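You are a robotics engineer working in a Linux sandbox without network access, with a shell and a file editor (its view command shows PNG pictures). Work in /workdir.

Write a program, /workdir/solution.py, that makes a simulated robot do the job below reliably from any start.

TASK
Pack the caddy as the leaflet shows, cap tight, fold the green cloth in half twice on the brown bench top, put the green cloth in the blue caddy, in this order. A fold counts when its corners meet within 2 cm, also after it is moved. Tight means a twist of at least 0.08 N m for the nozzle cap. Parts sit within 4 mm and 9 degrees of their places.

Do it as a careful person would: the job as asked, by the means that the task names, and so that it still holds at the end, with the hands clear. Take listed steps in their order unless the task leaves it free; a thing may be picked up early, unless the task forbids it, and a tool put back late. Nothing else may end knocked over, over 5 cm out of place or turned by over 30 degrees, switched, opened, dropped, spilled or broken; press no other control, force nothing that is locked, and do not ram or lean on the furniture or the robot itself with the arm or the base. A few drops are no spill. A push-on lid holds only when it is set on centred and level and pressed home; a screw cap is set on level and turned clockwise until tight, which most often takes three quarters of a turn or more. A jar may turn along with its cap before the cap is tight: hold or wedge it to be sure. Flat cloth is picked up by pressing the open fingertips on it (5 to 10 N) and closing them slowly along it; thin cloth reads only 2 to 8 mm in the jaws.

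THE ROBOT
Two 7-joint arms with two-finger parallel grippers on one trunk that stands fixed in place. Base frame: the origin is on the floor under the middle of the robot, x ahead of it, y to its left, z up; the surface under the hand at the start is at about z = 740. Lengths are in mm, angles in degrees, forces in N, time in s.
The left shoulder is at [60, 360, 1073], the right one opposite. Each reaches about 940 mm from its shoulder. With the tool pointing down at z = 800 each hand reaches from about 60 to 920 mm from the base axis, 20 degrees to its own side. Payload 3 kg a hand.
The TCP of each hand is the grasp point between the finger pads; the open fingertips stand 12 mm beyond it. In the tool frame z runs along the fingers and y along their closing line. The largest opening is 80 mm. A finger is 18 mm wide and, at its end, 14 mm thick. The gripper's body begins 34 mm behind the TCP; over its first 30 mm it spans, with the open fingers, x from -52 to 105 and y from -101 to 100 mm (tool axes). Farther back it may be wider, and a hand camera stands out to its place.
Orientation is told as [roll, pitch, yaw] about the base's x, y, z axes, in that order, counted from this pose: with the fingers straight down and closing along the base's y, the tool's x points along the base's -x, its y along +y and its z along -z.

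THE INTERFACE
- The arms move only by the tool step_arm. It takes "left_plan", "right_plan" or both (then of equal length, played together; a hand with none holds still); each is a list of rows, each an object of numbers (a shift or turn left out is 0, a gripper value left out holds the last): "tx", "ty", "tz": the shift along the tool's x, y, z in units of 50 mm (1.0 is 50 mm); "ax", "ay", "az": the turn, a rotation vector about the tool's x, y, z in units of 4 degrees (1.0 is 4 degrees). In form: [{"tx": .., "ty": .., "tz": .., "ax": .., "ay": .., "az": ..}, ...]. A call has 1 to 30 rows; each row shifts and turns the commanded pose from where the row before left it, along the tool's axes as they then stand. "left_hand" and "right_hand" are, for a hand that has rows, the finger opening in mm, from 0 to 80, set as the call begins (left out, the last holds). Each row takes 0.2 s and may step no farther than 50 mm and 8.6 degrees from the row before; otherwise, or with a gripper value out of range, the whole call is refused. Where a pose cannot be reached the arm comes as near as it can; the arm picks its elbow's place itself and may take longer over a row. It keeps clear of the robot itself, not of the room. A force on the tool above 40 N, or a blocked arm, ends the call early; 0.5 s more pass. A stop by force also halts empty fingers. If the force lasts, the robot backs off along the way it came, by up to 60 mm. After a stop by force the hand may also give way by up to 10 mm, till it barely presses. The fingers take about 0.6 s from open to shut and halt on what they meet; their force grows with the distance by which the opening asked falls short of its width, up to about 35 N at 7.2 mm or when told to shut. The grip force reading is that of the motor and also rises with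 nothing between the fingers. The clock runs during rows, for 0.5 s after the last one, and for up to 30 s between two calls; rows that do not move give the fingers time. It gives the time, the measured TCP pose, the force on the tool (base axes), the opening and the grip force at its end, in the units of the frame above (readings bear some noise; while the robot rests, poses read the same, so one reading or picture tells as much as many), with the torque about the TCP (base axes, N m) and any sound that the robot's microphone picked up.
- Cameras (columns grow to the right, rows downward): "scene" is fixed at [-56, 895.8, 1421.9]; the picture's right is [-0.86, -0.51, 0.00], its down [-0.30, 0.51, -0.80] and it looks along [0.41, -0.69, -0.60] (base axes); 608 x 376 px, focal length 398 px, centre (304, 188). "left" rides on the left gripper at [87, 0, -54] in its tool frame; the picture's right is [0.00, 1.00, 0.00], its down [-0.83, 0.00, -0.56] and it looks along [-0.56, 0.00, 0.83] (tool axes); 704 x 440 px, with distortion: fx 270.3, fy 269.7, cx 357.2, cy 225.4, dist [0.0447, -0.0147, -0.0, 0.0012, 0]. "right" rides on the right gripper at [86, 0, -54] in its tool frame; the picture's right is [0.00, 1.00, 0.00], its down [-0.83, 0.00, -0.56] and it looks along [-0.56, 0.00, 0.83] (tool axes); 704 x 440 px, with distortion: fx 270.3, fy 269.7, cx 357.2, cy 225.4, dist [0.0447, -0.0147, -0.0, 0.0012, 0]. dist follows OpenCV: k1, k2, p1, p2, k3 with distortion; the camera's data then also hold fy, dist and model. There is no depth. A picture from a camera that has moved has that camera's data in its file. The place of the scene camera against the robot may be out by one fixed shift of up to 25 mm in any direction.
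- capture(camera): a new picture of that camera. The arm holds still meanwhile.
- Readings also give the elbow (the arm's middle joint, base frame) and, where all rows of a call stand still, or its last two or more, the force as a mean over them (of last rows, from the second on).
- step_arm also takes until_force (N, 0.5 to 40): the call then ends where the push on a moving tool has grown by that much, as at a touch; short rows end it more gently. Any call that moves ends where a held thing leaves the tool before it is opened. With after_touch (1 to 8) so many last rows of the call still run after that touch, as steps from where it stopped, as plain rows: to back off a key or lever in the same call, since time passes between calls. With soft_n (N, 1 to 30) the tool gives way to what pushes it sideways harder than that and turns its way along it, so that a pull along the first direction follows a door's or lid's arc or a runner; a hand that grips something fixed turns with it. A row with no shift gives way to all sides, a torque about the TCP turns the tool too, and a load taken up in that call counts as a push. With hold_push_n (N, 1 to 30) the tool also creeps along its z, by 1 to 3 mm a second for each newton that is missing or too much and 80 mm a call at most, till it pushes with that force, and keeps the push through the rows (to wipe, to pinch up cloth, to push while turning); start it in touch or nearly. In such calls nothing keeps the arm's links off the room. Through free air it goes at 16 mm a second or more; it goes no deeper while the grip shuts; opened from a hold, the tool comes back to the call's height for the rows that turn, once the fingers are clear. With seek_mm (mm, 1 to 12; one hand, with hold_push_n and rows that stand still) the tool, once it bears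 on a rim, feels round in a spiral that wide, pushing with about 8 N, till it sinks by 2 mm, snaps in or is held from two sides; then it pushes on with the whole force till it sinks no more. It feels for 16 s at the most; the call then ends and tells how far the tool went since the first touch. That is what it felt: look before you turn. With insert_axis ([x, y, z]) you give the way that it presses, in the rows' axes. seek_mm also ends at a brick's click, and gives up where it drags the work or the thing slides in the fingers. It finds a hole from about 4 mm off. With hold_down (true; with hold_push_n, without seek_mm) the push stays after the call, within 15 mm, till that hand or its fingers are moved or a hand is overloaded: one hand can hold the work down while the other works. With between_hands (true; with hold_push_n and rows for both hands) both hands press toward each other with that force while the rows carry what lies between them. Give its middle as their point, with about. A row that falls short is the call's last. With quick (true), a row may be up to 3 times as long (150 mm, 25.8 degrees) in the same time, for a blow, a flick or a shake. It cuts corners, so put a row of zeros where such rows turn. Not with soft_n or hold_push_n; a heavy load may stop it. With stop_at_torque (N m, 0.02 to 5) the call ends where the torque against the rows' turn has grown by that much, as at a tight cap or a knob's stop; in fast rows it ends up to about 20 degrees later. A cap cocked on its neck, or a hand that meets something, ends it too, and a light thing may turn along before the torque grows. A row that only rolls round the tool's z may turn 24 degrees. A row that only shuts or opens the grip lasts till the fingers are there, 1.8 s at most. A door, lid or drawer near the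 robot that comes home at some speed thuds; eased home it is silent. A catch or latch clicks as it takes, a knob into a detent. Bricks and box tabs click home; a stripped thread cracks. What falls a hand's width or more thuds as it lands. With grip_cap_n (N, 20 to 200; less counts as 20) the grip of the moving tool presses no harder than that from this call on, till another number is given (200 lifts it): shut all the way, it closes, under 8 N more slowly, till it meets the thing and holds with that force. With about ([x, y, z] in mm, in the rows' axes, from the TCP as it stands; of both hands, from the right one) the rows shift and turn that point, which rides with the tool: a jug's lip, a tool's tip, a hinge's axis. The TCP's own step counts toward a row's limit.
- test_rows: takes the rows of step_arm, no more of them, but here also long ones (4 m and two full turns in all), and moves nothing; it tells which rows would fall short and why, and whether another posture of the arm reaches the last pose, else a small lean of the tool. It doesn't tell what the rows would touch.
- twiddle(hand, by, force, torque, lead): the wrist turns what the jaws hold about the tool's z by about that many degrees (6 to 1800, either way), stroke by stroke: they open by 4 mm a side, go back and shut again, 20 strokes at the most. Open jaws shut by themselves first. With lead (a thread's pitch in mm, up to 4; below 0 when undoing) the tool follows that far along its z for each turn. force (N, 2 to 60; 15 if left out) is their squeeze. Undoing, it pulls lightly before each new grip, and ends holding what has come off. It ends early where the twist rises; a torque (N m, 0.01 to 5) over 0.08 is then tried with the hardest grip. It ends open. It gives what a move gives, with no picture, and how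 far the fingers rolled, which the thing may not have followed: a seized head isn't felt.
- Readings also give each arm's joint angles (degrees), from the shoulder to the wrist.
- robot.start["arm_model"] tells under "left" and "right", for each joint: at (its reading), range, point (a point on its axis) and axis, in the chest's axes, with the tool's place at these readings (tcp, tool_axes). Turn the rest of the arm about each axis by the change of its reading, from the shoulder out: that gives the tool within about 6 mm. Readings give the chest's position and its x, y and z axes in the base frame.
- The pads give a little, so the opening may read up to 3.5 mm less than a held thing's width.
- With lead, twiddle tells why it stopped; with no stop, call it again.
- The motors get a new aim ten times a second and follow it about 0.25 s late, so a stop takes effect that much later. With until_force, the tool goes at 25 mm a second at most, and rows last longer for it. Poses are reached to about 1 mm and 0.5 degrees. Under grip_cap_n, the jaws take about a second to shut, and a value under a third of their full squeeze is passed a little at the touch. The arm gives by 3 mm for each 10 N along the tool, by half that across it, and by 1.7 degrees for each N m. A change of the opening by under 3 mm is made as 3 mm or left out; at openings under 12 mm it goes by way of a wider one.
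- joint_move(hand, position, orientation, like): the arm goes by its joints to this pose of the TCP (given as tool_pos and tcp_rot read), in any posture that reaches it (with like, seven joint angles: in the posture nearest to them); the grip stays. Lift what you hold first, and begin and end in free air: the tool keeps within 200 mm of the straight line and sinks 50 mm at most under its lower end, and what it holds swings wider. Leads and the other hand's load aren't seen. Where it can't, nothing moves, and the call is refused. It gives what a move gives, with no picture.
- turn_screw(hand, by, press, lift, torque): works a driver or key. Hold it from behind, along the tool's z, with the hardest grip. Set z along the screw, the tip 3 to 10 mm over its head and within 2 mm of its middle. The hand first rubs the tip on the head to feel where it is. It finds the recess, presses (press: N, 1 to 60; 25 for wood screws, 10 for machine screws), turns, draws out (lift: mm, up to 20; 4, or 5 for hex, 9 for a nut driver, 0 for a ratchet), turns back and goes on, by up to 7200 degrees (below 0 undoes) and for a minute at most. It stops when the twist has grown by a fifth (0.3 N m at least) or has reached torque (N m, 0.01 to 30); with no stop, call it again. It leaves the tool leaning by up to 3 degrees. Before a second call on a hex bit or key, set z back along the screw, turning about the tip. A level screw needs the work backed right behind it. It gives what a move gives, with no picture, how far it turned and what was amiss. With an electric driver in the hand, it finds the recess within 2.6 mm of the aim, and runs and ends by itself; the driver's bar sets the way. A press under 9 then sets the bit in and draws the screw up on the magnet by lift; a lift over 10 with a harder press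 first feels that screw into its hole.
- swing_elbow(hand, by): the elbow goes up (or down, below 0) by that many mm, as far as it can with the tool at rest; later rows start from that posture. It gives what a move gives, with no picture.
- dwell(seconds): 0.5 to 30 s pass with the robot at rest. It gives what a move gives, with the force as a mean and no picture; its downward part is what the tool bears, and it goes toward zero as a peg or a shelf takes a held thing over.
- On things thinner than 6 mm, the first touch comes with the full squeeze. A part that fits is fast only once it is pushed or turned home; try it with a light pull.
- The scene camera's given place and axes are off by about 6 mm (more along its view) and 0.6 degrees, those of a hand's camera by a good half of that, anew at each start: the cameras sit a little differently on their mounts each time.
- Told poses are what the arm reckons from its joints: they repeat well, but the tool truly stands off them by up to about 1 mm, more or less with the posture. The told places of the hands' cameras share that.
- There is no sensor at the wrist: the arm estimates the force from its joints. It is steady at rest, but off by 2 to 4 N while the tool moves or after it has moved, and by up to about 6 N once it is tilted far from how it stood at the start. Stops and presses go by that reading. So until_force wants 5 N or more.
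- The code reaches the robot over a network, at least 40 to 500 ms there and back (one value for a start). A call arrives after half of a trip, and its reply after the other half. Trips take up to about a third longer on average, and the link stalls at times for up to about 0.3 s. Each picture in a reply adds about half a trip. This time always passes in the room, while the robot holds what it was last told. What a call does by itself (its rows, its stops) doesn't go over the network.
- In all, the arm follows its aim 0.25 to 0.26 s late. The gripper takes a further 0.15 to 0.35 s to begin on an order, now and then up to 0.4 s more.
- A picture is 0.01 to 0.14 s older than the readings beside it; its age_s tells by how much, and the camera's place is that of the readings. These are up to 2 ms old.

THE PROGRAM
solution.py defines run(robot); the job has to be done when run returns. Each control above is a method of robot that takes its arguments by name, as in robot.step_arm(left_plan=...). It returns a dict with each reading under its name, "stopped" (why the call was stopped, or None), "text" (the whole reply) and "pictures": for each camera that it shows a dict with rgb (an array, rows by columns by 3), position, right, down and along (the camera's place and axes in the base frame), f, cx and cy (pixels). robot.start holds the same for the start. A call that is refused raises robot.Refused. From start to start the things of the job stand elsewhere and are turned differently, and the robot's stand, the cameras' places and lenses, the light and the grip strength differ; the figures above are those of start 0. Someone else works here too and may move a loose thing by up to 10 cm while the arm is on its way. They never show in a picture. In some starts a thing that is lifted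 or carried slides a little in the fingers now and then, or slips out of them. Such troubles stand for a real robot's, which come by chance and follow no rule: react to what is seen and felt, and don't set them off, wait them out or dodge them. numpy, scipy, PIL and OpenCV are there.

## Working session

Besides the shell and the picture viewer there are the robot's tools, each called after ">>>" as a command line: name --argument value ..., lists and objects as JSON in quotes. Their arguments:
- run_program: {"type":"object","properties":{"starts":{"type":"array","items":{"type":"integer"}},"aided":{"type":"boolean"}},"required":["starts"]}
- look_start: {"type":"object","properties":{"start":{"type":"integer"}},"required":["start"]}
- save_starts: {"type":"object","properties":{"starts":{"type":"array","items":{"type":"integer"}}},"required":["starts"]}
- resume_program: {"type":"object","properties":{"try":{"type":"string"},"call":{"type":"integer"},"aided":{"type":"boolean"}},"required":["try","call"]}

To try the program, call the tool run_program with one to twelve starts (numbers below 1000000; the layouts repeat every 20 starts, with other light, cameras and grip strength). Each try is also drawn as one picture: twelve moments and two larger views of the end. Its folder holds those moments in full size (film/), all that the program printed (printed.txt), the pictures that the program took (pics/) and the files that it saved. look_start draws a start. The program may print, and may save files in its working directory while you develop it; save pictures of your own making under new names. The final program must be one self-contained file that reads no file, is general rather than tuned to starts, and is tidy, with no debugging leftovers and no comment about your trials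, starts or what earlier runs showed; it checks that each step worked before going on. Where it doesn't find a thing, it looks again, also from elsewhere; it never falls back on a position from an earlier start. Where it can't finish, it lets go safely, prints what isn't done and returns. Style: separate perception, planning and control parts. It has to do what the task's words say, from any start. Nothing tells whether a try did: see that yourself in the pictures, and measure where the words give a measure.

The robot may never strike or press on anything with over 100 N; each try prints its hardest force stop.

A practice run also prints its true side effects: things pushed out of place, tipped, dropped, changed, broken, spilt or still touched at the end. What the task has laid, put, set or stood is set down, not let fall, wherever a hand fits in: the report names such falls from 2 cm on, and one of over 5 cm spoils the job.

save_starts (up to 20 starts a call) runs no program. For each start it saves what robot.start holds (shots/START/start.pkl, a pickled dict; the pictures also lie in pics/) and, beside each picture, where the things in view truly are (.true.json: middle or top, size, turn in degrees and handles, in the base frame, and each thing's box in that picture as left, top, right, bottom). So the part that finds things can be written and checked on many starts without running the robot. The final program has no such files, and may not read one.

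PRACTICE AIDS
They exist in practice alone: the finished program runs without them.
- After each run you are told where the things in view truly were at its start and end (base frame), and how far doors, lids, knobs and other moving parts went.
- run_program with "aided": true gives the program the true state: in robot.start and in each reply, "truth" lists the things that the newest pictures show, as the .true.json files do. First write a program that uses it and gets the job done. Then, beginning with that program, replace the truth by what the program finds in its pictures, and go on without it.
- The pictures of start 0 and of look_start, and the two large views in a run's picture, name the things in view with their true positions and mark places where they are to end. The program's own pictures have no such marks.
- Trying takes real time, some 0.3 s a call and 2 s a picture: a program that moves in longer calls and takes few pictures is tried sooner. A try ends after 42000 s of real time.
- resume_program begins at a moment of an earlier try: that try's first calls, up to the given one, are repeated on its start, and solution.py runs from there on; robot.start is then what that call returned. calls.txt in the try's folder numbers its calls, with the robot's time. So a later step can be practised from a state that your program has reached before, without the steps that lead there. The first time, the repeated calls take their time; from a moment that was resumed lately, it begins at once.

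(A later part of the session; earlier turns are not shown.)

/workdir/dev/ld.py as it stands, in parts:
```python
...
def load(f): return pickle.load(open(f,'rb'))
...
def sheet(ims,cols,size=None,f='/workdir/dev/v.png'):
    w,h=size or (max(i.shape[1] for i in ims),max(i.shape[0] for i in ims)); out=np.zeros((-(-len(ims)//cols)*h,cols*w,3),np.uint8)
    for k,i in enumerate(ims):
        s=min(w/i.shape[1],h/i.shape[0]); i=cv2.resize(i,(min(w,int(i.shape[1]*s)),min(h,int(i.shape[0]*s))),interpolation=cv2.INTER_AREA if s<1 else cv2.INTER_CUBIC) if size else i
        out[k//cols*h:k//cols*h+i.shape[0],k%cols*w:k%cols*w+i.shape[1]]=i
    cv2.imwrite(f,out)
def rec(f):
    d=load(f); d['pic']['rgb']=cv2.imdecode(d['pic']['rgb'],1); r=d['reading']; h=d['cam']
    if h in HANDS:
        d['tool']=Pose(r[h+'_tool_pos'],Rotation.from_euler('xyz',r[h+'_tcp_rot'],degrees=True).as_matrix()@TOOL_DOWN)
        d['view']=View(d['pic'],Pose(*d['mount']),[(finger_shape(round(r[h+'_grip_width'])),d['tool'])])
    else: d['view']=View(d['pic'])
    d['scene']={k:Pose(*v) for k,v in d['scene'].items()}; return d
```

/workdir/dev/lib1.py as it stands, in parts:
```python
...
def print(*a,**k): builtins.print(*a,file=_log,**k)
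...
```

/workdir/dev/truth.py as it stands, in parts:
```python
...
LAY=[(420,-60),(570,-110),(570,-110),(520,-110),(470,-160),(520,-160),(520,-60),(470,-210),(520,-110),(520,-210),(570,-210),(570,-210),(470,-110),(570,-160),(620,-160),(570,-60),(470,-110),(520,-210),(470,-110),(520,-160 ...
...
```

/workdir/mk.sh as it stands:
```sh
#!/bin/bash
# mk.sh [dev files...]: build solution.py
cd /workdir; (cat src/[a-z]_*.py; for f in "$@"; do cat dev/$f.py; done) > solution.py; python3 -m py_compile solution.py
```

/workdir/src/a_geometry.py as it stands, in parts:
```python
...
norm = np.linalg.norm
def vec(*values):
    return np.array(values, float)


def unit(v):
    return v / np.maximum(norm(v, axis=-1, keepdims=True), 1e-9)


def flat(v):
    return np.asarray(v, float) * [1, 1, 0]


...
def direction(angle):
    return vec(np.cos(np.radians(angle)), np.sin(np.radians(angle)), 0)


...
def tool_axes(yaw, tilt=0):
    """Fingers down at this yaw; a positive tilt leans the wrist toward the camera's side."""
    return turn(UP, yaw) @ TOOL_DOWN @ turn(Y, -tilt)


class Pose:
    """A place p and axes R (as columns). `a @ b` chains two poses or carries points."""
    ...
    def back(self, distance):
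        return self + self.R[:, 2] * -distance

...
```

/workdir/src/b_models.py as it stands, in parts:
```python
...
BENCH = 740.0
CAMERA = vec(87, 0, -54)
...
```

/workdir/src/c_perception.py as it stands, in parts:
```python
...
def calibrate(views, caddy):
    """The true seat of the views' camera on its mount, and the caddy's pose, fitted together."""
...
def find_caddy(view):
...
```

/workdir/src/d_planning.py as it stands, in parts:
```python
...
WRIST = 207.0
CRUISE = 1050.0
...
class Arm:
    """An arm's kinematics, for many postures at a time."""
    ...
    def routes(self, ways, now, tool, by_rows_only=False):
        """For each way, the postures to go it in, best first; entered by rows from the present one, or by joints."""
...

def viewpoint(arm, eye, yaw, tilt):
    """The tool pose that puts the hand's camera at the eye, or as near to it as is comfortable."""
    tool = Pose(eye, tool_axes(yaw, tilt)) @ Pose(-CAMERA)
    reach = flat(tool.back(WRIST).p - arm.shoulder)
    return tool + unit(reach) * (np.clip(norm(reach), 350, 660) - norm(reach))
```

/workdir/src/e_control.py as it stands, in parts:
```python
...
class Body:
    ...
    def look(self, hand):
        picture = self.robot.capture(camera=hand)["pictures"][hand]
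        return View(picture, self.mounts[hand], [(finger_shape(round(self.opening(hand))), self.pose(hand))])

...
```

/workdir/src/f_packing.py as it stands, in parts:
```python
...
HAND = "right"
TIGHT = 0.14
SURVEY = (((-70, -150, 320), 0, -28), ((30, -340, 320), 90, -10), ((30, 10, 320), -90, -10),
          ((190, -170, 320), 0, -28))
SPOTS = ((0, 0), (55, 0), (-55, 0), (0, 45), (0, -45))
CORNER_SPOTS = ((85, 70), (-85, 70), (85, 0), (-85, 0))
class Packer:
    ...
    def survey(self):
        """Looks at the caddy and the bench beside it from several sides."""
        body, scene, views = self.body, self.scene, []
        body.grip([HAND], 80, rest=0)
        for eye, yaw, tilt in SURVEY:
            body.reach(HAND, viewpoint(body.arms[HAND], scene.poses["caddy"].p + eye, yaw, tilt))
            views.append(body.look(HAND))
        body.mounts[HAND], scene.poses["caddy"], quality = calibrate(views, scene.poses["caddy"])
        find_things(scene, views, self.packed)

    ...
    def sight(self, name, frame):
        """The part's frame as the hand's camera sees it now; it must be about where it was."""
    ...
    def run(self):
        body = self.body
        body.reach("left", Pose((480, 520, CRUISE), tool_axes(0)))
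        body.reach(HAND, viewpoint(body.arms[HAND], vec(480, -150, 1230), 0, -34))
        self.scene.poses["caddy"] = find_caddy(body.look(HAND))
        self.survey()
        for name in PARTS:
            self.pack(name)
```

View /workdir/dev/v.png

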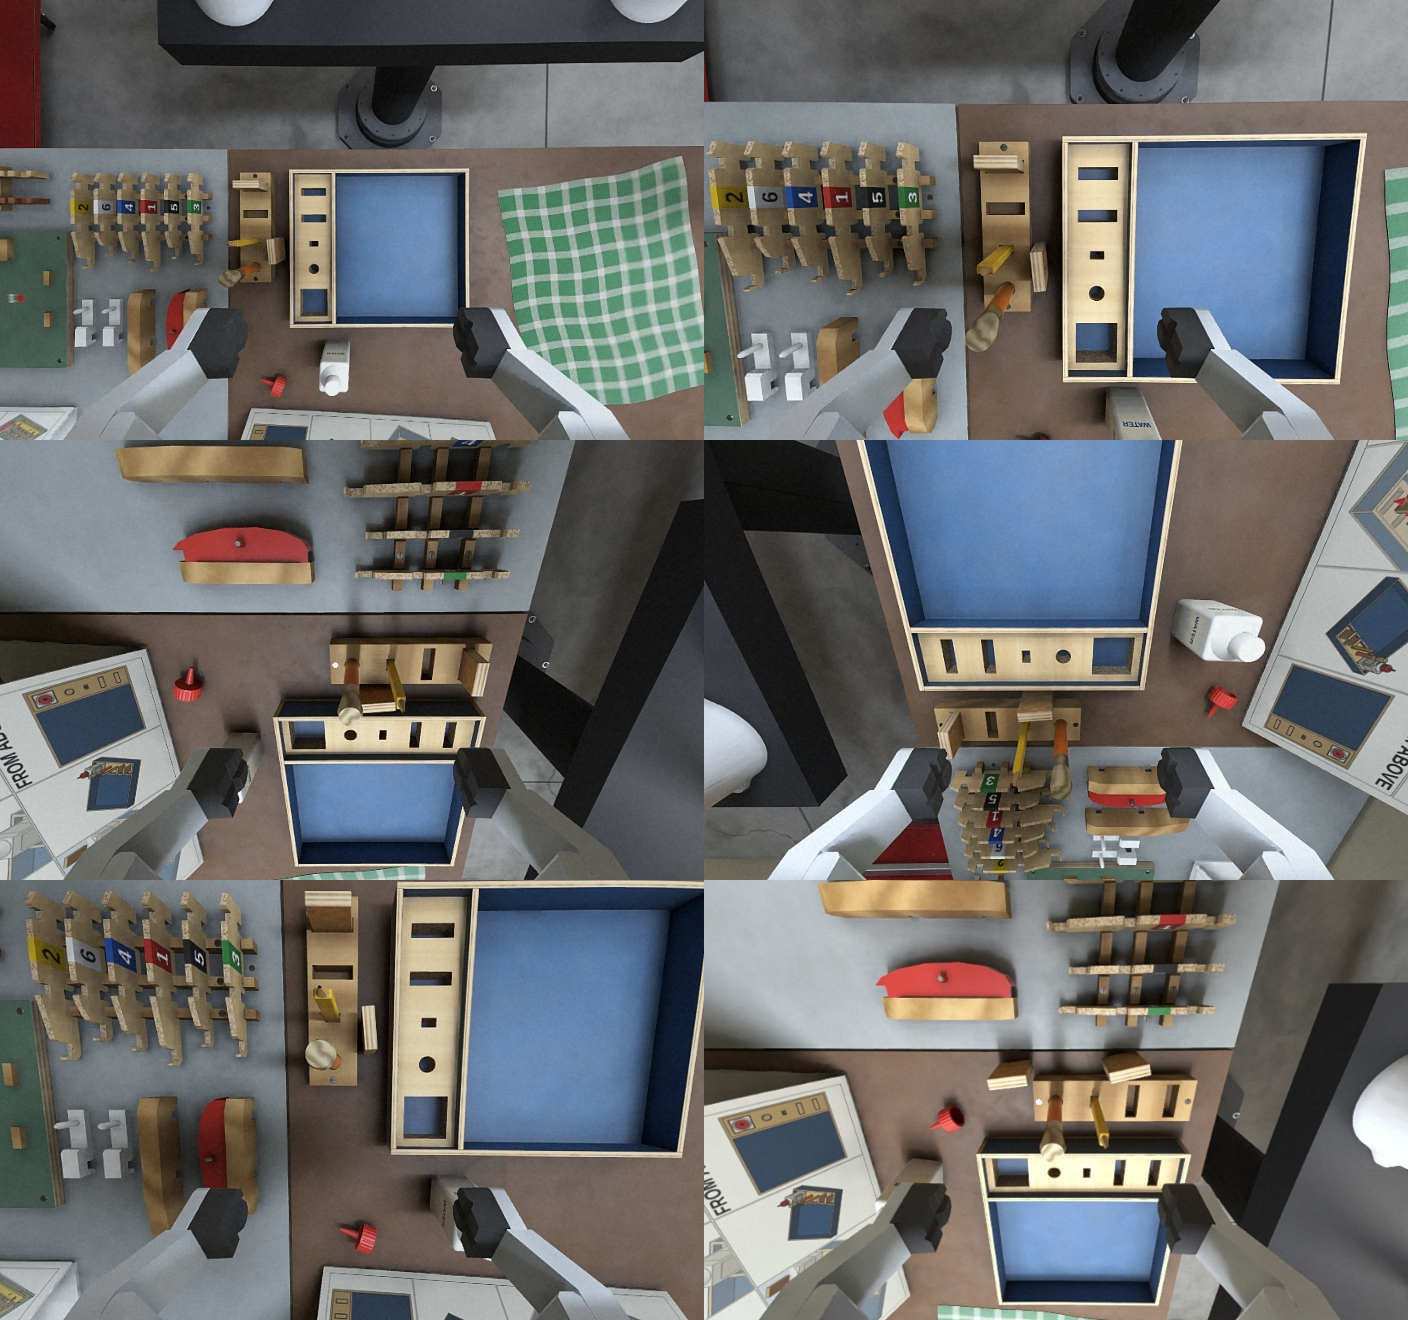

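```bash
cd /workdir; python3 - <<'E'
import re
p='src/d_planning.py'; s=open(p).read()
i=s.index('def viewpoint(')
s=s[:i]+'''def viewpoint(arm, eye, yaw, target):
    """The tool pose that puts the hand's camera as near to the eye as is comfortable, with the target in sight."""
    eye = np.array(eye, float)
    for _ in range(4):
        slant = np.degrees(np.arctan2((target - eye) @ direction(yaw), eye[2] - target[2]))
        tool = Pose(eye, tool_axes(yaw, np.clip(slant - 19, -34, 25))) @ Pose(-CAMERA)
        reach = flat(tool.back(WRIST).p - arm.shoulder)
        shift = unit(reach) * (np.clip(norm(reach), 350, 660) - norm(reach))
        eye += shift
    return tool + shift
'''
open(p,'w').write(s)
p='src/f_packing.py'; s=open(p).read()
s=s.replace('''SURVEY = (((-70, -150, 320), 0, -28), ((30, -340, 320), 90, -10), ((30, 10, 320), -90, -10),
          ((190, -170, 320), 0, -28))''','''SURVEY = (((-110, -170, 320), 0, (-50, -170, 20)), ((-20, 20, 320), -45, (70, -130, 20)),
          ((230, -150, 320), 0, (160, -150, 20)), ((60, -360, 320), 90, (60, -160, 20)))''')
s=s.replace('''        for eye, yaw, tilt in SURVEY:
            body.reach(HAND, viewpoint(body.arms[HAND], scene.poses["caddy"].p + eye, yaw, tilt))''','''        for eye, yaw, target in SURVEY:
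            centre = scene.poses["caddy"].p
            body.reach(HAND, viewpoint(body.arms[HAND], centre + eye, yaw, centre + target))''')
s=s.replace("vec(480, -150, 1230), 0, -34))","vec(520, -150, 1230), 0, vec(540, -150, BENCH)))")
open(p,'w').write(s)
E
cat > dev/x1.py <<'E'
def find_things(*a): pass
def _go(self):
    body=self.body
    body.reach("left", Pose((480, 520, CRUISE), tool_axes(0)))
    body.reach(HAND, viewpoint(body.arms[HAND], vec(520, -150, 1230), 0, vec(540, -150, BENCH)))
    self.scene.poses["caddy"] = find_caddy(body.look(HAND))
    self.survey(); c=self.scene.poses['caddy'].p
    body.reach("right", Pose((480, -520, CRUISE), tool_axes(0))); vs=[]
    for eye,yaw,t in (((-60,200,330),-60,(0,30,0)),((100,60,330),0,(30,30,0))):
        body.reach('left',viewpoint(body.arms['left'],c+eye,yaw,c+t)); vs.append(body.look('left'))
    body.mounts['left'],_,q=calibrate(vs,self.scene.poses['caddy'])
    for eye,yaw,t in (((70,480,400),-90,(70,395,0)),((70,395,460),0,(70,395,0))):
        body.reach('left',viewpoint(body.arms['left'],c+eye,yaw,c+t)); vs.append(body.look('left'))
Packer.run=_go
E
cat > dev/t4.py <<'E'
exec(open('/workdir/dev/ld.py').read())
exec(open('/workdir/dev/truth.py').read())
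for n in (0,7,14,15,10):
    st=load(f'shots/{n}/start.pkl'); c=vec(*LAY[n],740)
    for h,V in (('right',SURVEY),('left',(((-60,200,330),-60,(0,30,0)),((100,60,330),0,(30,30,0)),((70,480,400),-90,(70,395,0)),((70,395,460),0,(70,395,0))))):
        arm=Arm(st,h); now=np.array(st[h+'_joint angles']); tool=Pose(st[h+'_tool_pos'],tool_axes(0)); out=[]
        for e,y,t in V:
            P=viewpoint(arm,c+e,y,c+t); r=arm.routes([[P]],now,tool,True)[0]
            if r: now=r[0].joints; tool=P
            out.append((((P@CAMERA)-c).round().astype(int).tolist(),round(r[0].cost,1) if r else None,int(now[0]),int(now[6])))
        print(n,h,out)
E
python3 dev/t4.py | sed 's/np.float64//g'; ./mk.sh log x1
```

```text
0 right [([-110, -170, 320], (1.3), 11, 15), ([-20, 20, 320], (0.3), 3, 82), ([132, -170, 320], (0.0), -5, 14), ([60, -360, 320], (0.0), -10, -103)]
0 left [([-60, 200, 330], (0.0), 31, -25), ([56, 86, 330], (0.0), 25, 28), ([70, 480, 400], (0.0), 12, -78), ([70, 395, 460], (0.0), 5, 2)]
7 right [([-110, -170, 320], (0.4), -2, -2), ([-20, 20, 320], (0.0), -5, 63), ([95, -150, 320], (0.0), -10, 2), ([60, -360, 320], (0.0), -23, -117)]
7 left [([-60, 200, 330], (0.0), 32, -11), ([-40, 168, 330], (0.0), 32, 39), ([70, 480, 400], (0.0), 18, -65), ([70, 395, 460], (0.0), 16, 15)]
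14 right [([-110, -170, 320], (0.0), 3, 2), ([-20, 20, 320], (0.0), 15, 68), ([-56, -165, 320], (0.0), 2, 4), ([60, -360, 320], (0.0), -12, -106)]
14 left [([-60, 200, 330], (0.0), 22, -22), ([-139, 195, 330], (0.0), 27, 37), ([70, 480, 400], (0.0), 8, -73), ([-41, 413, 460], (0.0), 13, 9)]
15 right [([-110, -170, 320], (0.0), 9, 13), ([-20, 20, 320], (0.0), 19, 80), ([-14, -191, 320], (0.0), 4, 13), ([60, -360, 320], (0.0), -7, -98)]
15 left [([-60, 200, 330], (0.0), 16, -32), ([-66, 138, 330], (0.0), 19, 28), ([70, 480, 400], (0.0), 1, -82), ([17, 397, 460], (0.0), 4, 1)]
10 right [([-110, -170, 320], (0.3), 0, -1), ([-20, 20, 320], (0.0), 7, 65), ([-5, -150, 320], (0.0), -1, 0), ([60, -360, 320], (0.0), -17, -112)]
10 left [([-60, 200, 330], (0.0), 33, -18), ([-115, 203, 330], (0.0), 38, 39), ([70, 480, 400], (0.0), 20, -69), ([-1, 413, 460], (0.0), 23, 12)]
```

```bash
cd /workdir; python3 - <<'E'
p='src/f_packing.py'; s=open(p).read()
i=s.index('SURVEY = ('); j=s.index('SPOTS = (')
s=s[:i]+'''SURVEY = (((-110, -170, 320), 0, (-50, -170, 20)), ((-20, 20, 320), -45, (70, -130, 20)),
          ((170, -170, 330), 90, (170, -130, 20)), ((20, -380, 300), 80, (50, -170, 20)))
'''+s[j:]
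open(p,'w').write(s)
E
sed -i 's/((100,60,330),0,(30,30,0))/((100,130,330),-90,(30,30,0))/' dev/x1.py dev/t4.py; python3 dev/t4.py | sed 's/np.float64//g'; ./mk.sh log x1
```

```text
0 right [([-110, -170, 320], (1.3), 11, 15), ([-20, 20, 320], (0.3), 3, 82), ([170, -170, 330], (0.0), 0, -55), ([20, -380, 300], (0.7), -9, -100)]
0 left [([-60, 200, 330], (0.0), 31, -25), ([100, 130, 330], (0.0), 31, -47), ([70, 480, 400], (0.0), 14, -78), ([70, 395, 460], (0.0), 7, 2)]
7 right [([-110, -170, 320], (0.4), -2, -2), ([-20, 20, 320], (0.0), -5, 63), ([170, -170, 330], (0.0), -5, -71), ([20, -380, 300], (0.0), -22, -114)]
7 left [([-60, 200, 330], (0.0), 32, -11), ([46, 186, 330], (0.0), 29, -42), ([70, 480, 400], (0.0), 13, -65), ([70, 395, 460], (0.0), 12, 16)]
14 right [([-110, -170, 320], (0.0), 3, 2), ([-20, 20, 320], (0.0), 15, 68), ([87, -187, 330], (0.0), -2, -71), ([20, -380, 300], (0.0), -25, -101)]
14 left [([-60, 200, 330], (0.0), 22, -22), ([-27, 223, 330], (0.0), 15, -56), ([70, 480, 400], (0.0), 3, -72), ([-41, 413, 460], (0.0), 8, 9)]
15 right [([-110, -170, 320], (0.0), 9, 13), ([-20, 20, 320], (0.0), 19, 80), ([111, -191, 330], (0.0), 1, -62), ([20, -380, 300], (0.0), -20, -95)]
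15 left [([-60, 200, 330], (0.0), 16, -32), ([49, 162, 330], (0.0), 17, -55), ([70, 480, 400], (0.0), 0, -82), ([17, 397, 460], (0.0), 3, 1)]
10 right [([-110, -170, 320], (0.3), 0, -1), ([-20, 20, 320], (0.0), 7, 65), ([144, -174, 330], (0.0), -3, -73), ([20, -380, 300], (0.0), -28, -108)]
10 left [([-60, 200, 330], (0.0), 33, -18), ([-13, 229, 330], (0.0), 26, -53), ([70, 480, 400], (0.0), 15, -68), ([-1, 413, 460], (0.0), 17, 13)]
```

>>> run_program --starts '[200,201,202,203,204,205,206,207,208,209]' --aided true

```text
start 200: the program ran to its end; ended at 36 s after 21 calls; force stops 0; side effects: none; picture: runs/036_start200/film.png
truly, at the start (base frame, mm): square bottle middle [741.0, -323.0, 795.0], turned -169.0 degrees; round brush middle [453.0, -270.0, 808.0], turned -90.0 degrees; flat pencil middle [407.0, -270.0, 806.0], turned -90.0 degrees; clamp pad middle [301.0, -324.0, 770.0], turned -11.0 degrees; clamp pad middle [604.0, -280.0, 770.0], turned -74.0 degrees; nozzle cap middle [601.0, -163.0, 755.0], turned -84.0 degrees; green cloth middle [484.0, 323.0, 741.0], its own corners [[299.0, 512.0, 741.0], [262.0, 192.0, 741.0], [662.0, 142.0, 741.0], [698.0, 462.0, 741.0]], 100% lying open; brown bench top top [595.0, 135.0, 740.0], turned -90.0 degrees; blue caddy top [420.0, -25.0, 746.0], turned -90.0 degrees; blue caddy middle [420.0, -60.0, 761.0], turned -90.0 degrees; tip block middle [563.0, -390.0, 760.0], turned -90.0 degrees; green rib middle [371.0, -372.0, 761.0], turned -90.0 degrees; leaflet middle [793.0, -24.0, 873.0], turned -90.0 degrees; black rib middle [366.0, -409.0, 761.0], turned -90.0 degrees; root block middle [578.0, -465.0, 757.0], turned -90.0 degrees; red rib middle [377.0, -446.0,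 761.0], turned -90.0 degrees
truly, at the end (base frame, mm): square bottle middle [741.0, -323.0, 795.0], turned -169.0 degrees; round brush middle [453.0, -270.0, 808.0], turned -90.0 degrees; flat pencil middle [407.0, -270.0, 806.0], turned -90.0 degrees; clamp pad middle [301.0, -324.0, 770.0], turned -11.0 degrees; clamp pad middle [604.0, -280.0, 770.0], turned -74.0 degrees; nozzle cap middle [601.0, -163.0, 755.0], turned -84.0 degrees; green cloth middle [484.0, 323.0, 741.0], its own corners [[299.0, 512.0, 741.0], [262.0, 192.0, 741.0], [662.0, 142.0, 741.0], [698.0, 462.0, 741.0]], 100% lying open; brown bench top top [595.0, 135.0, 740.0], turned -90.0 degrees; blue caddy top [420.0, -25.0, 746.0], turned -90.0 degrees; hinge bracket middle [548.0, -520.0, 754.0], turned -90.0 degrees; root block middle [578.0, -465.0, 757.0], turned -90.0 degrees; yellow rib middle [374.0, -557.0, 761.0], turned -90.0 degrees; hinge bracket middle [548.0, -566.0, 754.0], turned -90.0 degrees; white rib middle [364.0, -520.0, 761.0], turned -90.0 degrees; blue rib middle [369.0, -483.0, 761.0], turned -90.0 degrees; red rib middle [377.0, -446.0, 761.0], turned -90.0 degrees

start 201: the program ran to its end; ended at 36 s after 21 calls; force stops 0; side effects: none; picture: runs/036_start201/film.png
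truly, at the start (base frame, mm): square bottle middle [778.0, -301.0, 795.0], turned -111.0 degrees; round brush middle [603.0, -320.0, 808.0], turned -90.0 degrees; flat pencil middle [557.0, -320.0, 806.0], turned -90.0 degrees; clamp pad middle [699.0, -323.0, 770.0], turned 32.0 degrees; clamp pad middle [458.0, -361.0, 770.0], turned -160.0 degrees; nozzle cap middle [801.0, -199.0, 755.0], turned -70.0 degrees; green cloth middle [635.0, 307.0, 741.0], its own corners [[418.0, 459.0, 741.0], [441.0, 138.0, 741.0], [843.0, 162.0, 741.0], [820.0, 483.0, 741.0]], 100% lying open; brown bench top top [745.0, 85.0, 740.0], turned -90.0 degrees; blue caddy top [570.0, -75.0, 746.0], turned -90.0 degrees; green rib middle [521.0, -422.0, 761.0], turned -90.0 degrees; black rib middle [516.0, -459.0, 761.0], turned -90.0 degrees; blue caddy middle [570.0, -110.0, 761.0], turned -90.0 degrees; red rib middle [527.0, -496.0, 761.0], turned -90.0 degrees; blue rib middle [519.0, -533.0, 761.0], turned -90.0 degrees; white rib middle [514.0, -570.0, 761.0], turned -90.0 degrees; tip block middle [713.0, -440.0, 760.0], turned -90.0 degrees
truly, at the end (base frame, mm): square bottle middle [778.0, -301.0, 795.0], turned -111.0 degrees; round brush middle [603.0, -320.0, 808.0], turned -90.0 degrees; flat pencil middle [557.0, -320.0, 806.0], turned -90.0 degrees; clamp pad middle [699.0, -323.0, 770.0], turned 32.0 degrees; clamp pad middle [458.0, -361.0, 770.0], turned -160.0 degrees; nozzle cap middle [801.0, -199.0, 755.0], turned -70.0 degrees; green cloth middle [635.0, 307.0, 741.0], its own corners [[418.0, 459.0, 741.0], [441.0, 138.0, 741.0], [843.0, 162.0, 741.0], [820.0, 483.0, 741.0]], 100% lying open; brown bench top top [745.0, 85.0, 740.0], turned -90.0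 degrees; blue caddy top [570.0, -75.0, 746.0], turned -90.0 degrees; blue rib middle [519.0, -533.0, 761.0], turned -90.0 degrees; red rib middle [527.0, -496.0, 761.0], turned -90.0 degrees; white rib middle [514.0, -570.0, 761.0], turned -90.0 degrees; black rib middle [516.0, -459.0, 761.0], turned -90.0 degrees; yellow rib middle [524.0, -607.0, 761.0], turned -90.0 degrees; green rib middle [521.0, -422.0, 761.0], turned -90.0 degrees; hinge bracket middle [698.0, -570.0, 754.0], turned -90.0 degrees

start 202: the program ran to its end; ended at 32 s after 21 calls; force stops 0; side effects: none; picture: runs/036_start202/film.png
truly, at the start (base frame, mm): square bottle middle [754.0, -295.0, 795.0], turned 16.0 degrees; round brush middle [603.0, -320.0, 808.0], turned -90.0 degrees; flat pencil middle [557.0, -320.0, 806.0], turned -90.0 degrees; clamp pad middle [512.0, -320.0, 775.0], turned -90.0 degrees; clamp pad middle [468.0, -372.0, 770.0], turned 146.0 degrees; nozzle cap middle [837.0, -209.0, 755.0], turned 55.0 degrees; green cloth middle [640.0, 284.0, 741.0], its own corners [[447.0, 465.0, 741.0], [424.0, 145.0, 741.0], [825.0, 110.0, 741.0], [848.0, 431.0, 741.0]], 100% lying open; brown bench top top [745.0, 85.0, 740.0], turned -90.0 degrees; blue caddy top [570.0, -75.0, 746.0], turned -90.0 degrees; green rib middle [521.0, -422.0, 761.0], turned -90.0 degrees; black rib middle [516.0, -459.0, 761.0], turned -90.0 degrees; red rib middle [527.0, -496.0, 761.0], turned -90.0 degrees; blue caddy middle [570.0, -110.0, 761.0], turned -90.0 degrees; blue rib middle [519.0, -533.0, 761.0], turned -90.0 degrees; white rib middle [514.0, -570.0, 761.0], turned -90.0 degrees; tip block middle [713.0, -440.0, 760.0], turned -90.0 degrees
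truly, at the end (base frame, mm): square bottle middle [754.0, -295.0, 795.0], turned 16.0 degrees; round brush middle [603.0, -320.0, 808.0], turned -90.0 degrees; flat pencil middle [557.0, -320.0, 806.0], turned -90.0 degrees; clamp pad middle [512.0, -320.0, 775.0], turned -90.0 degrees; clamp pad middle [468.0, -372.0, 770.0], turned 146.0 degrees; nozzle cap middle [837.0, -209.0, 755.0], turned 55.0 degrees; green cloth middle [640.0, 284.0, 741.0], its own corners [[447.0, 465.0, 741.0], [424.0, 145.0, 741.0], [825.0, 110.0, 741.0], [848.0, 431.0, 741.0]], 100% lying open; brown bench top top [745.0, 85.0, 740.0], turned -90.0 degrees; blue caddy top [570.0, -75.0, 746.0], turned -90.0 degrees; blue rib middle [519.0, -533.0, 761.0], turned -90.0 degrees; red rib middle [527.0, -496.0, 761.0], turned -90.0 degrees; white rib middle [514.0, -570.0, 761.0], turned -90.0 degrees; black rib middle [516.0, -459.0, 761.0], turned -90.0 degrees; yellow rib middle [524.0, -607.0, 761.0], turned -90.0 degrees; green rib middle [521.0, -422.0, 761.0], turned -90.0 degrees; hinge bracket middle [698.0, -570.0, 754.0], turned -90.0 degrees

start 203: the program ran to its end; ended at 38 s after 21 calls; force stops 0; side effects: none; picture: runs/036_start203/film.png
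truly, at the start (base frame, mm): square bottle middle [709.0, -182.0, 795.0], turned 178.0 degrees; round brush middle [553.0, -320.0, 808.0], turned -90.0 degrees; flat pencil middle [507.0, -320.0, 806.0], turned -90.0 degrees; clamp pad middle [523.0, -282.0, 770.0], turned 5.0 degrees; clamp pad middle [417.0, -320.0, 775.0], turned -90.0 degrees; nozzle cap middle [757.0, -294.0, 755.0], turned -111.0 degrees; green cloth middle [595.0, 295.0, 741.0], its own corners [[363.0, 421.0, 741.0], [421.0, 105.0, 741.0], [818.0, 174.0, 741.0], [759.0, 490.0, 741.0]], 100% lying open; brown bench top top [695.0, 85.0, 740.0], turned -90.0 degrees; blue caddy top [520.0, -75.0, 746.0], turned -90.0 degrees; tip block middle [663.0, -440.0, 760.0], turned -90.0 degrees; green rib middle [471.0, -422.0, 761.0], turned -90.0 degrees; black rib middle [466.0, -459.0, 761.0], turned -90.0 degrees; blue caddy middle [520.0, -110.0, 761.0], turned -90.0 degrees; root block middle [678.0, -515.0, 757.0], turned -90.0 degrees; red rib middle [477.0, -496.0, 761.0], turned -90.0 degrees; blue rib middle [469.0, -533.0, 761.0], turned -90.0 degrees
truly, at the end (base frame, mm): square bottle middle [709.0, -182.0, 795.0], turned 178.0 degrees; round brush middle [553.0, -320.0, 808.0], turned -90.0 degrees; flat pencil middle [507.0, -320.0, 806.0], turned -90.0 degrees; clamp pad middle [523.0, -282.0, 770.0], turned 5.0 degrees; clamp pad middle [417.0, -320.0, 775.0], turned -90.0 degrees; nozzle cap middle [757.0, -294.0, 755.0], turned -111.0 degrees; green cloth middle [595.0, 295.0, 741.0], its own corners [[363.0, 421.0, 741.0], [421.0, 105.0, 741.0], [818.0, 174.0, 741.0], [759.0, 490.0, 741.0]], 100% lying open; brown bench top top [695.0, 85.0, 740.0], turned -90.0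 degrees; blue caddy top [520.0, -75.0, 746.0], turned -90.0 degrees; blue rib middle [469.0, -533.0, 761.0], turned -90.0 degrees; red rib middle [477.0, -496.0, 761.0], turned -90.0 degrees; white rib middle [464.0, -570.0, 761.0], turned -90.0 degrees; black rib middle [466.0, -459.0, 761.0], turned -90.0 degrees; yellow rib middle [474.0, -607.0, 761.0], turned -90.0 degrees; green rib middle [471.0, -422.0, 761.0], turned -90.0 degrees; root block middle [678.0, -515.0, 757.0], turned -90.0 degrees

start 204: the program ran to its end; ended at 35 s after 21 calls; force stops 0; side effects: none; picture: runs/036_start204/film.png
truly, at the start (base frame, mm): square bottle middle [689.0, -250.0, 795.0], turned 81.0 degrees; round brush middle [503.0, -370.0, 808.0], turned -90.0 degrees; flat pencil middle [457.0, -370.0, 806.0], turned -90.0 degrees; clamp pad middle [427.0, -416.0, 770.0], turned -167.0 degrees; clamp pad middle [551.0, -407.0, 770.0], turned -173.0 degrees; nozzle cap middle [646.0, -338.0, 755.0], turned 26.0 degrees; green cloth middle [557.0, 244.0, 741.0], its own corners [[375.0, 436.0, 741.0], [333.0, 118.0, 741.0], [731.0, 60.0, 741.0], [774.0, 379.0, 741.0]], 100% lying open; brown bench top top [645.0, 35.0, 740.0], turned -90.0 degrees; blue caddy top [470.0, -125.0, 746.0], turned -90.0 degrees; blue caddy middle [470.0, -160.0, 761.0], turned -90.0 degrees; green rib middle [421.0, -472.0, 761.0], turned -90.0 degrees; black rib middle [416.0, -509.0, 761.0], turned -90.0 degrees; tip block middle [613.0, -490.0, 760.0], turned -90.0 degrees; red rib middle [427.0, -546.0, 761.0], turned -90.0 degrees; clamp screw middle [637.0, 548.0, 831.0], turned -90.0 degrees; blue rib middle [419.0, -583.0, 761.0], turned -90.0 degrees
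truly, at the end (base frame, mm): square bottle middle [689.0, -250.0, 795.0], turned 81.0 degrees; round brush middle [503.0, -370.0, 808.0], turned -90.0 degrees; flat pencil middle [457.0, -370.0, 806.0], turned -90.0 degrees; clamp pad middle [427.0, -416.0, 770.0], turned -167.0 degrees; clamp pad middle [551.0, -407.0, 770.0], turned -173.0 degrees; nozzle cap middle [646.0, -338.0, 755.0], turned 26.0 degrees; green cloth middle [557.0, 244.0, 741.0], its own corners [[375.0, 436.0, 741.0], [333.0, 118.0, 741.0], [731.0, 60.0, 741.0], [774.0, 379.0, 741.0]], 100% lying open; brown bench top top [645.0, 35.0, 740.0], turned -90.0 degrees; blue caddy top [470.0, -125.0, 746.0], turned -90.0 degrees; red rib middle [427.0, -546.0, 761.0], turned -90.0 degrees; black rib middle [416.0, -509.0, 761.0], turned -90.0 degrees; green rib middle [421.0, -472.0, 761.0], turned -90.0 degrees; blue rib middle [419.0, -583.0, 761.0], turned -90.0 degrees; white rib middle [414.0, -620.0, 761.0], turned -90.0 degrees; tip block middle [613.0, -490.0, 760.0], turned -90.0 degrees; yellow rib middle [424.0, -657.0, 761.0], turned -90.0 degrees

start 205: the program ran to its end; ended at 32 s after 21 calls; force stops 0; side effects: none; picture: runs/036_start205/film.png
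truly, at the start (base frame, mm): square bottle middle [686.0, -365.0, 795.0], turned -167.0 degrees; round brush middle [553.0, -370.0, 808.0], turned -90.0 degrees; flat pencil middle [507.0, -370.0, 806.0], turned -90.0 degrees; clamp pad middle [735.0, -253.0, 770.0], turned 56.0 degrees; clamp pad middle [360.0, -320.0, 770.0], turned -119.0 degrees; nozzle cap middle [609.0, -365.0, 755.0], turned -21.0 degrees; green cloth middle [602.0, 249.0, 741.0], its own corners [[359.0, 354.0, 741.0], [446.0, 45.0, 741.0], [835.0, 148.0, 741.0], [748.0, 458.0, 741.0]], 100% lying open; brown bench top top [695.0, 35.0, 740.0], turned -90.0 degrees; blue caddy top [520.0, -125.0, 746.0], turned -90.0 degrees; blue caddy middle [520.0, -160.0, 761.0], turned -90.0 degrees; green rib middle [471.0, -472.0, 761.0], turned -90.0 degrees; black rib middle [466.0, -509.0, 761.0], turned -90.0 degrees; red rib middle [477.0, -546.0, 761.0], turned -90.0 degrees; tip block middle [663.0, -490.0, 760.0], turned -90.0 degrees; blue rib middle [469.0, -583.0, 761.0], turned -90.0 degrees
truly, at the end (base frame, mm): square bottle middle [686.0, -365.0, 795.0], turned -167.0 degrees; round brush middle [553.0, -370.0, 808.0], turned -90.0 degrees; flat pencil middle [507.0, -370.0, 806.0], turned -90.0 degrees; clamp pad middle [735.0, -253.0, 770.0], turned 56.0 degrees; clamp pad middle [360.0, -320.0, 770.0], turned -119.0 degrees; nozzle cap middle [609.0, -365.0, 755.0], turned -21.0 degrees; green cloth middle [602.0, 249.0, 741.0], its own corners [[359.0, 354.0, 741.0], [446.0, 45.0, 741.0], [835.0, 148.0, 741.0], [748.0, 458.0, 741.0]], 100% lying open; brown bench top top [695.0, 35.0, 740.0], turned -90.0 degrees; blue caddy top [520.0, -125.0, 746.0], turned -90.0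 degrees; black rib middle [466.0, -509.0, 761.0], turned -90.0 degrees; red rib middle [477.0, -546.0, 761.0], turned -90.0 degrees; green rib middle [471.0, -472.0, 761.0], turned -90.0 degrees; blue rib middle [469.0, -583.0, 761.0], turned -90.0 degrees; white rib middle [464.0, -620.0, 761.0], turned -90.0 degrees; yellow rib middle [474.0, -657.0, 761.0], turned -90.0 degrees; tip block middle [663.0, -490.0, 760.0], turned -90.0 degrees

start 206: the program ran to its end; ended at 30 s after 21 calls; force stops 0; side effects: none; picture: runs/036_start206/film.png
truly, at the start (base frame, mm): square bottle middle [671.0, -266.0, 795.0], turned 62.0 degrees; round brush middle [553.0, -270.0, 808.0], turned -90.0 degrees; flat pencil middle [507.0, -270.0, 806.0], turned -90.0 degrees; clamp pad middle [760.0, -288.0, 770.0], turned -23.0 degrees; clamp pad middle [562.0, -349.0, 746.0], turned 22.0 degrees; nozzle cap middle [749.0, -201.0, 755.0], turned -135.0 degrees; green cloth middle [571.0, 364.0, 741.0], its own corners [[387.0, 553.0, 741.0], [349.0, 234.0, 741.0], [748.0, 182.0, 741.0], [786.0, 502.0, 741.0]], 100% lying open; brown bench top top [695.0, 135.0, 740.0], turned -90.0 degrees; blue caddy top [520.0, -25.0, 746.0], turned -90.0 degrees; tip block middle [662.0, -391.0, 760.0], turned -90.0 degrees; green rib middle [471.0, -372.0, 761.0], turned -90.0 degrees; black rib middle [466.0, -409.0, 761.0], turned -90.0 degrees; blue caddy middle [520.0, -60.0, 761.0], turned -90.0 degrees; root block middle [678.0, -465.0, 757.0], turned -90.0 degrees; red rib middle [476.0, -446.0, 761.0], turned -90.0 degrees; blue rib middle [469.0, -483.0, 761.0], turned -90.0 degrees
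truly, at the end (base frame, mm): square bottle middle [671.0, -266.0, 795.0], turned 62.0 degrees; round brush middle [553.0, -270.0, 808.0], turned -90.0 degrees; flat pencil middle [507.0, -270.0, 806.0], turned -90.0 degrees; clamp pad middle [760.0, -288.0, 770.0], turned -23.0 degrees; clamp pad middle [562.0, -349.0, 746.0], turned 22.0 degrees; nozzle cap middle [749.0, -201.0, 755.0], turned -135.0 degrees; green cloth middle [571.0, 364.0, 741.0], its own corners [[387.0, 553.0, 741.0], [349.0, 234.0, 741.0], [748.0, 182.0, 741.0], [786.0, 502.0, 741.0]], 100% lying open; brown bench top top [695.0, 135.0, 740.0], turned -90.0 degrees; blue caddy top [520.0, -25.0, 746.0], turned -90.0 degrees; white rib middle [464.0, -520.0, 761.0], turned -90.0 degrees; yellow rib middle [474.0, -558.0, 761.0], turned -90.0 degrees; blue rib middle [469.0, -483.0, 761.0], turned -90.0 degrees; red rib middle [476.0, -446.0, 761.0], turned -90.0 degrees; black rib middle [466.0, -409.0, 761.0], turned -90.0 degrees; green rib middle [471.0, -372.0, 761.0], turned -90.0 degrees; hinge bracket middle [648.0, -520.0, 754.0], turned -90.0 degrees

start 207: the program ran to its end; ended at 32 s after 21 calls; force stops 0; side effects: none; picture: runs/036_start207/film.png
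truly, at the start (base frame, mm): square bottle middle [680.0, -424.0, 795.0], turned -179.0 degrees; round brush middle [503.0, -420.0, 808.0], turned -90.0 degrees; flat pencil middle [457.0, -420.0, 806.0], turned -90.0 degrees; clamp pad middle [312.0, -386.0, 770.0], turned -76.0 degrees; clamp pad middle [664.0, -269.0, 770.0], turned 138.0 degrees; nozzle cap middle [662.0, -332.0, 755.0], turned -161.0 degrees; green cloth middle [566.0, 160.0, 741.0], its own corners [[353.0, 316.0, 741.0], [369.0, -5.0, 741.0], [771.0, 10.0, 741.0], [755.0, 331.0, 741.0]], 100% lying open; brown bench top top [645.0, -15.0, 740.0], turned -90.0 degrees; blue caddy top [470.0, -175.0, 746.0], turned -90.0 degrees; blue caddy middle [470.0, -210.0, 761.0], turned -90.0 degrees; tip block middle [612.0, -541.0, 760.0], turned -90.0 degrees; green rib middle [421.0, -522.0, 761.0], turned -90.0 degrees; black rib middle [416.0, -559.0, 761.0], turned -90.0 degrees; leaflet middle [850.0, -230.0, 873.0], turned -89.0 degrees; red rib middle [426.0, -596.0, 761.0], turned -90.0 degrees; root block middle [628.0, -615.0, 757.0], turned -90.0 degrees
truly, at the end (base frame, mm): square bottle middle [680.0, -424.0, 795.0], turned -179.0 degrees; round brush middle [503.0, -420.0, 808.0], turned -90.0 degrees; flat pencil middle [457.0, -420.0, 806.0], turned -90.0 degrees; clamp pad middle [312.0, -386.0, 770.0], turned -76.0 degrees; clamp pad middle [664.0, -269.0, 770.0], turned 138.0 degrees; nozzle cap middle [662.0, -332.0, 755.0], turned -161.0 degrees; green cloth middle [566.0, 160.0, 741.0], its own corners [[353.0, 316.0, 741.0], [369.0, -5.0, 741.0], [771.0, 10.0, 741.0], [755.0, 331.0, 741.0]], 100% lying open; brown bench top top [645.0, -15.0, 740.0], turned -90.0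 degrees; blue caddy top [470.0, -175.0, 746.0], turned -90.0 degrees; green rib middle [421.0, -522.0, 761.0], turned -90.0 degrees; black rib middle [416.0, -559.0, 761.0], turned -90.0 degrees; red rib middle [426.0, -596.0, 761.0], turned -90.0 degrees; blue rib middle [419.0, -633.0, 761.0], turned -90.0 degrees; tip block middle [612.0, -541.0, 760.0], turned -90.0 degrees; white rib middle [414.0, -670.0, 761.0], turned -90.0 degrees; root block middle [628.0, -615.0, 757.0], turned -90.0 degrees

start 208: the program ran to its end; ended at 36 s after 21 calls; force stops 0; side effects: none; picture: runs/036_start208/film.png
truly, at the start (base frame, mm): square bottle middle [622.0, -328.0, 795.0], turned 139.0 degrees; round brush middle [553.0, -320.0, 808.0], turned -90.0 degrees; flat pencil middle [507.0, -320.0, 806.0], turned -90.0 degrees; clamp pad middle [462.0, -320.0, 775.0], turned -90.0 degrees; clamp pad middle [417.0, -320.0, 775.0], turned -90.0 degrees; nozzle cap middle [703.0, -308.0, 755.0], turned -151.0 degrees; green cloth middle [591.0, 295.0, 741.0], its own corners [[380.0, 455.0, 741.0], [391.0, 133.0, 741.0], [793.0, 142.0, 741.0], [782.0, 463.0, 741.0]], 100% lying open; brown bench top top [695.0, 85.0, 740.0], turned -90.0 degrees; blue caddy top [520.0, -75.0, 746.0], turned -90.0 degrees; green rib middle [471.0, -422.0, 761.0], turned -90.0 degrees; tip block middle [663.0, -440.0, 760.0], turned -90.0 degrees; black rib middle [466.0, -459.0, 761.0], turned -90.0 degrees; red rib middle [477.0, -496.0, 761.0], turned -90.0 degrees; root block middle [678.0, -515.0, 757.0], turned -90.0 degrees; blue rib middle [469.0, -533.0, 761.0], turned -90.0 degrees; blue caddy middle [520.0, -110.0, 761.0], turned -90.0 degrees
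truly, at the end (base frame, mm): square bottle middle [622.0, -328.0, 795.0], turned 139.0 degrees; round brush middle [553.0, -320.0, 808.0], turned -90.0 degrees; flat pencil middle [507.0, -320.0, 806.0], turned -90.0 degrees; clamp pad middle [462.0, -320.0, 775.0], turned -90.0 degrees; clamp pad middle [417.0, -320.0, 775.0], turned -90.0 degrees; nozzle cap middle [703.0, -308.0, 755.0], turned -151.0 degrees; green cloth middle [591.0, 295.0, 741.0], its own corners [[380.0, 455.0, 741.0], [391.0, 133.0, 741.0], [793.0, 142.0, 741.0], [782.0, 463.0, 741.0]], 100% lying open; brown bench top top [695.0, 85.0, 740.0], turned -90.0 degrees; blue caddy top [520.0, -75.0, 746.0], turned -90.0 degrees; blue rib middle [469.0, -533.0, 761.0], turned -90.0 degrees; red rib middle [477.0, -496.0, 761.0], turned -90.0 degrees; white rib middle [464.0, -570.0, 761.0], turned -90.0 degrees; black rib middle [466.0, -459.0, 761.0], turned -90.0 degrees; yellow rib middle [474.0, -607.0, 761.0], turned -90.0 degrees; green rib middle [471.0, -422.0, 761.0], turned -90.0 degrees; root block middle [678.0, -515.0, 757.0], turned -90.0 degrees

start 209: the program ran to its end; ended at 32 s after 21 calls; force stops 0; side effects: none; picture: runs/036_start209/film.png
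truly, at the start (base frame, mm): square bottle middle [748.0, -346.0, 795.0], turned 155.0 degrees; round brush middle [553.0, -420.0, 808.0], turned -90.0 degrees; flat pencil middle [507.0, -420.0, 806.0], turned -90.0 degrees; clamp pad middle [674.0, -438.0, 770.0], turned 41.0 degrees; clamp pad middle [361.0, -397.0, 770.0], turned 22.0 degrees; nozzle cap middle [616.0, -399.0, 755.0], turned -90.0 degrees; green cloth middle [574.0, 139.0, 741.0], its own corners [[383.0, 322.0, 741.0], [356.0, 2.0, 741.0], [757.0, -37.0, 741.0], [784.0, 284.0, 741.0]], 100% lying open; brown bench top top [695.0, -15.0, 740.0], turned -90.0 degrees; blue caddy top [520.0, -175.0, 746.0], turned -90.0 degrees; blue caddy middle [520.0, -210.0, 761.0], turned -90.0 degrees; green rib middle [471.0, -522.0, 761.0], turned -90.0 degrees; black rib middle [466.0, -559.0, 761.0], turned -90.0 degrees; red rib middle [477.0, -596.0, 761.0], turned -90.0 degrees; tip block middle [663.0, -540.0, 760.0], turned -90.0 degrees; blue rib middle [469.0, -633.0, 761.0], turned -90.0 degrees; white rib middle [464.0, -670.0, 761.0], turned -90.0 degrees
truly, at the end (base frame, mm): square bottle middle [748.0, -346.0, 795.0], turned 155.0 degrees; round brush middle [553.0, -420.0, 808.0], turned -90.0 degrees; flat pencil middle [507.0, -420.0, 806.0], turned -90.0 degrees; clamp pad middle [674.0, -438.0, 770.0], turned 41.0 degrees; clamp pad middle [361.0, -397.0, 770.0], turned 22.0 degrees; nozzle cap middle [616.0, -399.0, 755.0], turned -90.0 degrees; green cloth middle [574.0, 139.0, 741.0], its own corners [[383.0, 322.0, 741.0], [356.0, 2.0, 741.0], [757.0, -37.0, 741.0], [784.0, 284.0, 741.0]], 100% lying open; brown bench top top [695.0, -15.0, 740.0], turned -90.0 degrees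; blue caddy top [520.0, -175.0, 746.0], turned -90.0 degrees; green rib middle [471.0, -522.0, 761.0], turned -90.0 degrees; black rib middle [466.0, -559.0, 761.0], turned -90.0 degrees; red rib middle [477.0, -596.0, 761.0], turned -90.0 degrees; blue rib middle [469.0, -633.0, 761.0], turned -90.0 degrees; white rib middle [464.0, -670.0, 761.0], turned -90.0 degrees; tip block middle [663.0, -540.0, 760.0], turned -90.0 degrees; yellow rib middle [474.0, -707.0, 761.0], turned -90.0 degrees
```

```bash
cd /workdir; grep -h calibrate runs/036_*/log.txt | grep -v '#' | cut -c1-110; cat > dev/s1.py <<'E'
exec(open('/workdir/dev/ld.py').read())
ims=[]
for f in sys.argv[3:]:
    d=rec(f); ims.append(d['pic']['rgb'][...,::-1].copy())
s=float(sys.argv[2]); sheet(ims,int(sys.argv[1]),(int(704*s),int(440*s)))
E
python3 dev/s1.py 3 0.66 runs/036_start20?/v003.pkl runs/036_start200/v00[24].pkl
```

```text
calibrate [ 1.  -1.8 -4.1] [-0.39, -0.22, -0.17] [403.7 -12.7 739.9]/[-89.9   0. ] q0.27 [0.1s]
calibrate [ 2.   4.  -0.1] [-0.69, -0.04, -0.37] [408.4 -21.  739.8]/[-89.1   0. ] q0.25 [0.1s]
calibrate [-1.6 -1.3 -8.3] [0.06, 0.13, -0.56] [ 571.8 -111.1  739.5]/[0.1 0. ] q0.82 [0.1s]
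calibrate [-3.5 -0.8  4.2] [-0.1, -0.32, -0.14] [ 571.4 -111.9  739.6]/[-0.  0.] q0.79 [0.1s]
calibrate [-2.4  0.3 -5. ] [0.03, 0.66, -0.51] [ 568.9 -111.8  739.9]/[0.3 0. ] q0.82 [0.1s]
calibrate [-2.3 -0.6  0.7] [0.21, -0.02, 0.12] [ 568.6 -110.1  739.9]/[-0.1  0. ] q0.91 [0.1s]
calibrate [ 1.5 -3.5 -2.3] [-0.22, 0.11, -0.2] [ 519.2 -109.6  739.9]/[0.1 0. ] q0.82 [0.1s]
calibrate [ -0.2   0.9 -10.1] [0.12, 0.01, 0.15] [ 519.5 -109.3  739.6]/[0.2 0. ] q0.81 [0.1s]
calibrate [-2.4  1.3 -3.4] [-0.05, 0.03, 0.04] [ 469.8 -161.4  738.2]/[0.1 0. ] q0.86 [0.1s]
calibrate [-1.   0.5 -2.4] [0.02, -0.17, -0.02] [ 465.  -160.1  738.1]/[0.2 0. ] q0.65 [0.1s]
calibrate [ 1.3  2.3 -0.1] [0.18, 0.31, -0.23] [ 518.7 -159.   739.9]/[0.2 0. ] q0.83 [0.1s]
calibrate [1.8 0.3 3.7] [0.31, 0.08, -0.11] [ 519.2 -159.9  740. ]/[0.5 0. ] q0.90 [0.1s]
calibrate [2.4 2.1 2.7] [0.02, -0.2, -0.48] [520.5 -59.5 739. ]/[0.1 0. ] q0.86 [0.1s]
calibrate [-0.3 -0.7  2.1] [0.02, -0.15, -0.1] [521.2 -59.7 739. ]/[0.3 0. ] q0.86 [0.1s]
calibrate [-0.5 -3.7  1.3] [-0.04, 0.15, -0.42] [ 468.9 -210.7  739.1]/[0.1 0. ] q0.87 [0.1s]
calibrate [1.2 1.7 3. ] [0.13, 0.18, -0.03] [ 469.2 -210.8  739.1]/[-0.1  0. ] q0.89 [0.1s]
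calibrate [1.7 2.1 3. ] [-0.19, 0.15, -0.43] [ 519.8 -109.6  739.6]/[0.1 0. ] q0.86 [0.1s]
calibrate [-0.9 -0.5 -0. ] [-0.13, 0.33, 0.35] [ 519.6 -108.7  739.6]/[0.4 0. ] q0.87 [0.1s]
calibrate [-0.9  1.6 -0.3] [-0.2, 0.06, -0.02] [ 519.7 -210.4  739.4]/[0.1 0. ] q0.86 [0.1s]
calibrate [ 0.7 -5.   1.7] [-1.18, -0.36, -0.39] [ 518.6 -214.   739.5]/[-0.5  0. ] q0.64 [0.1s]
```

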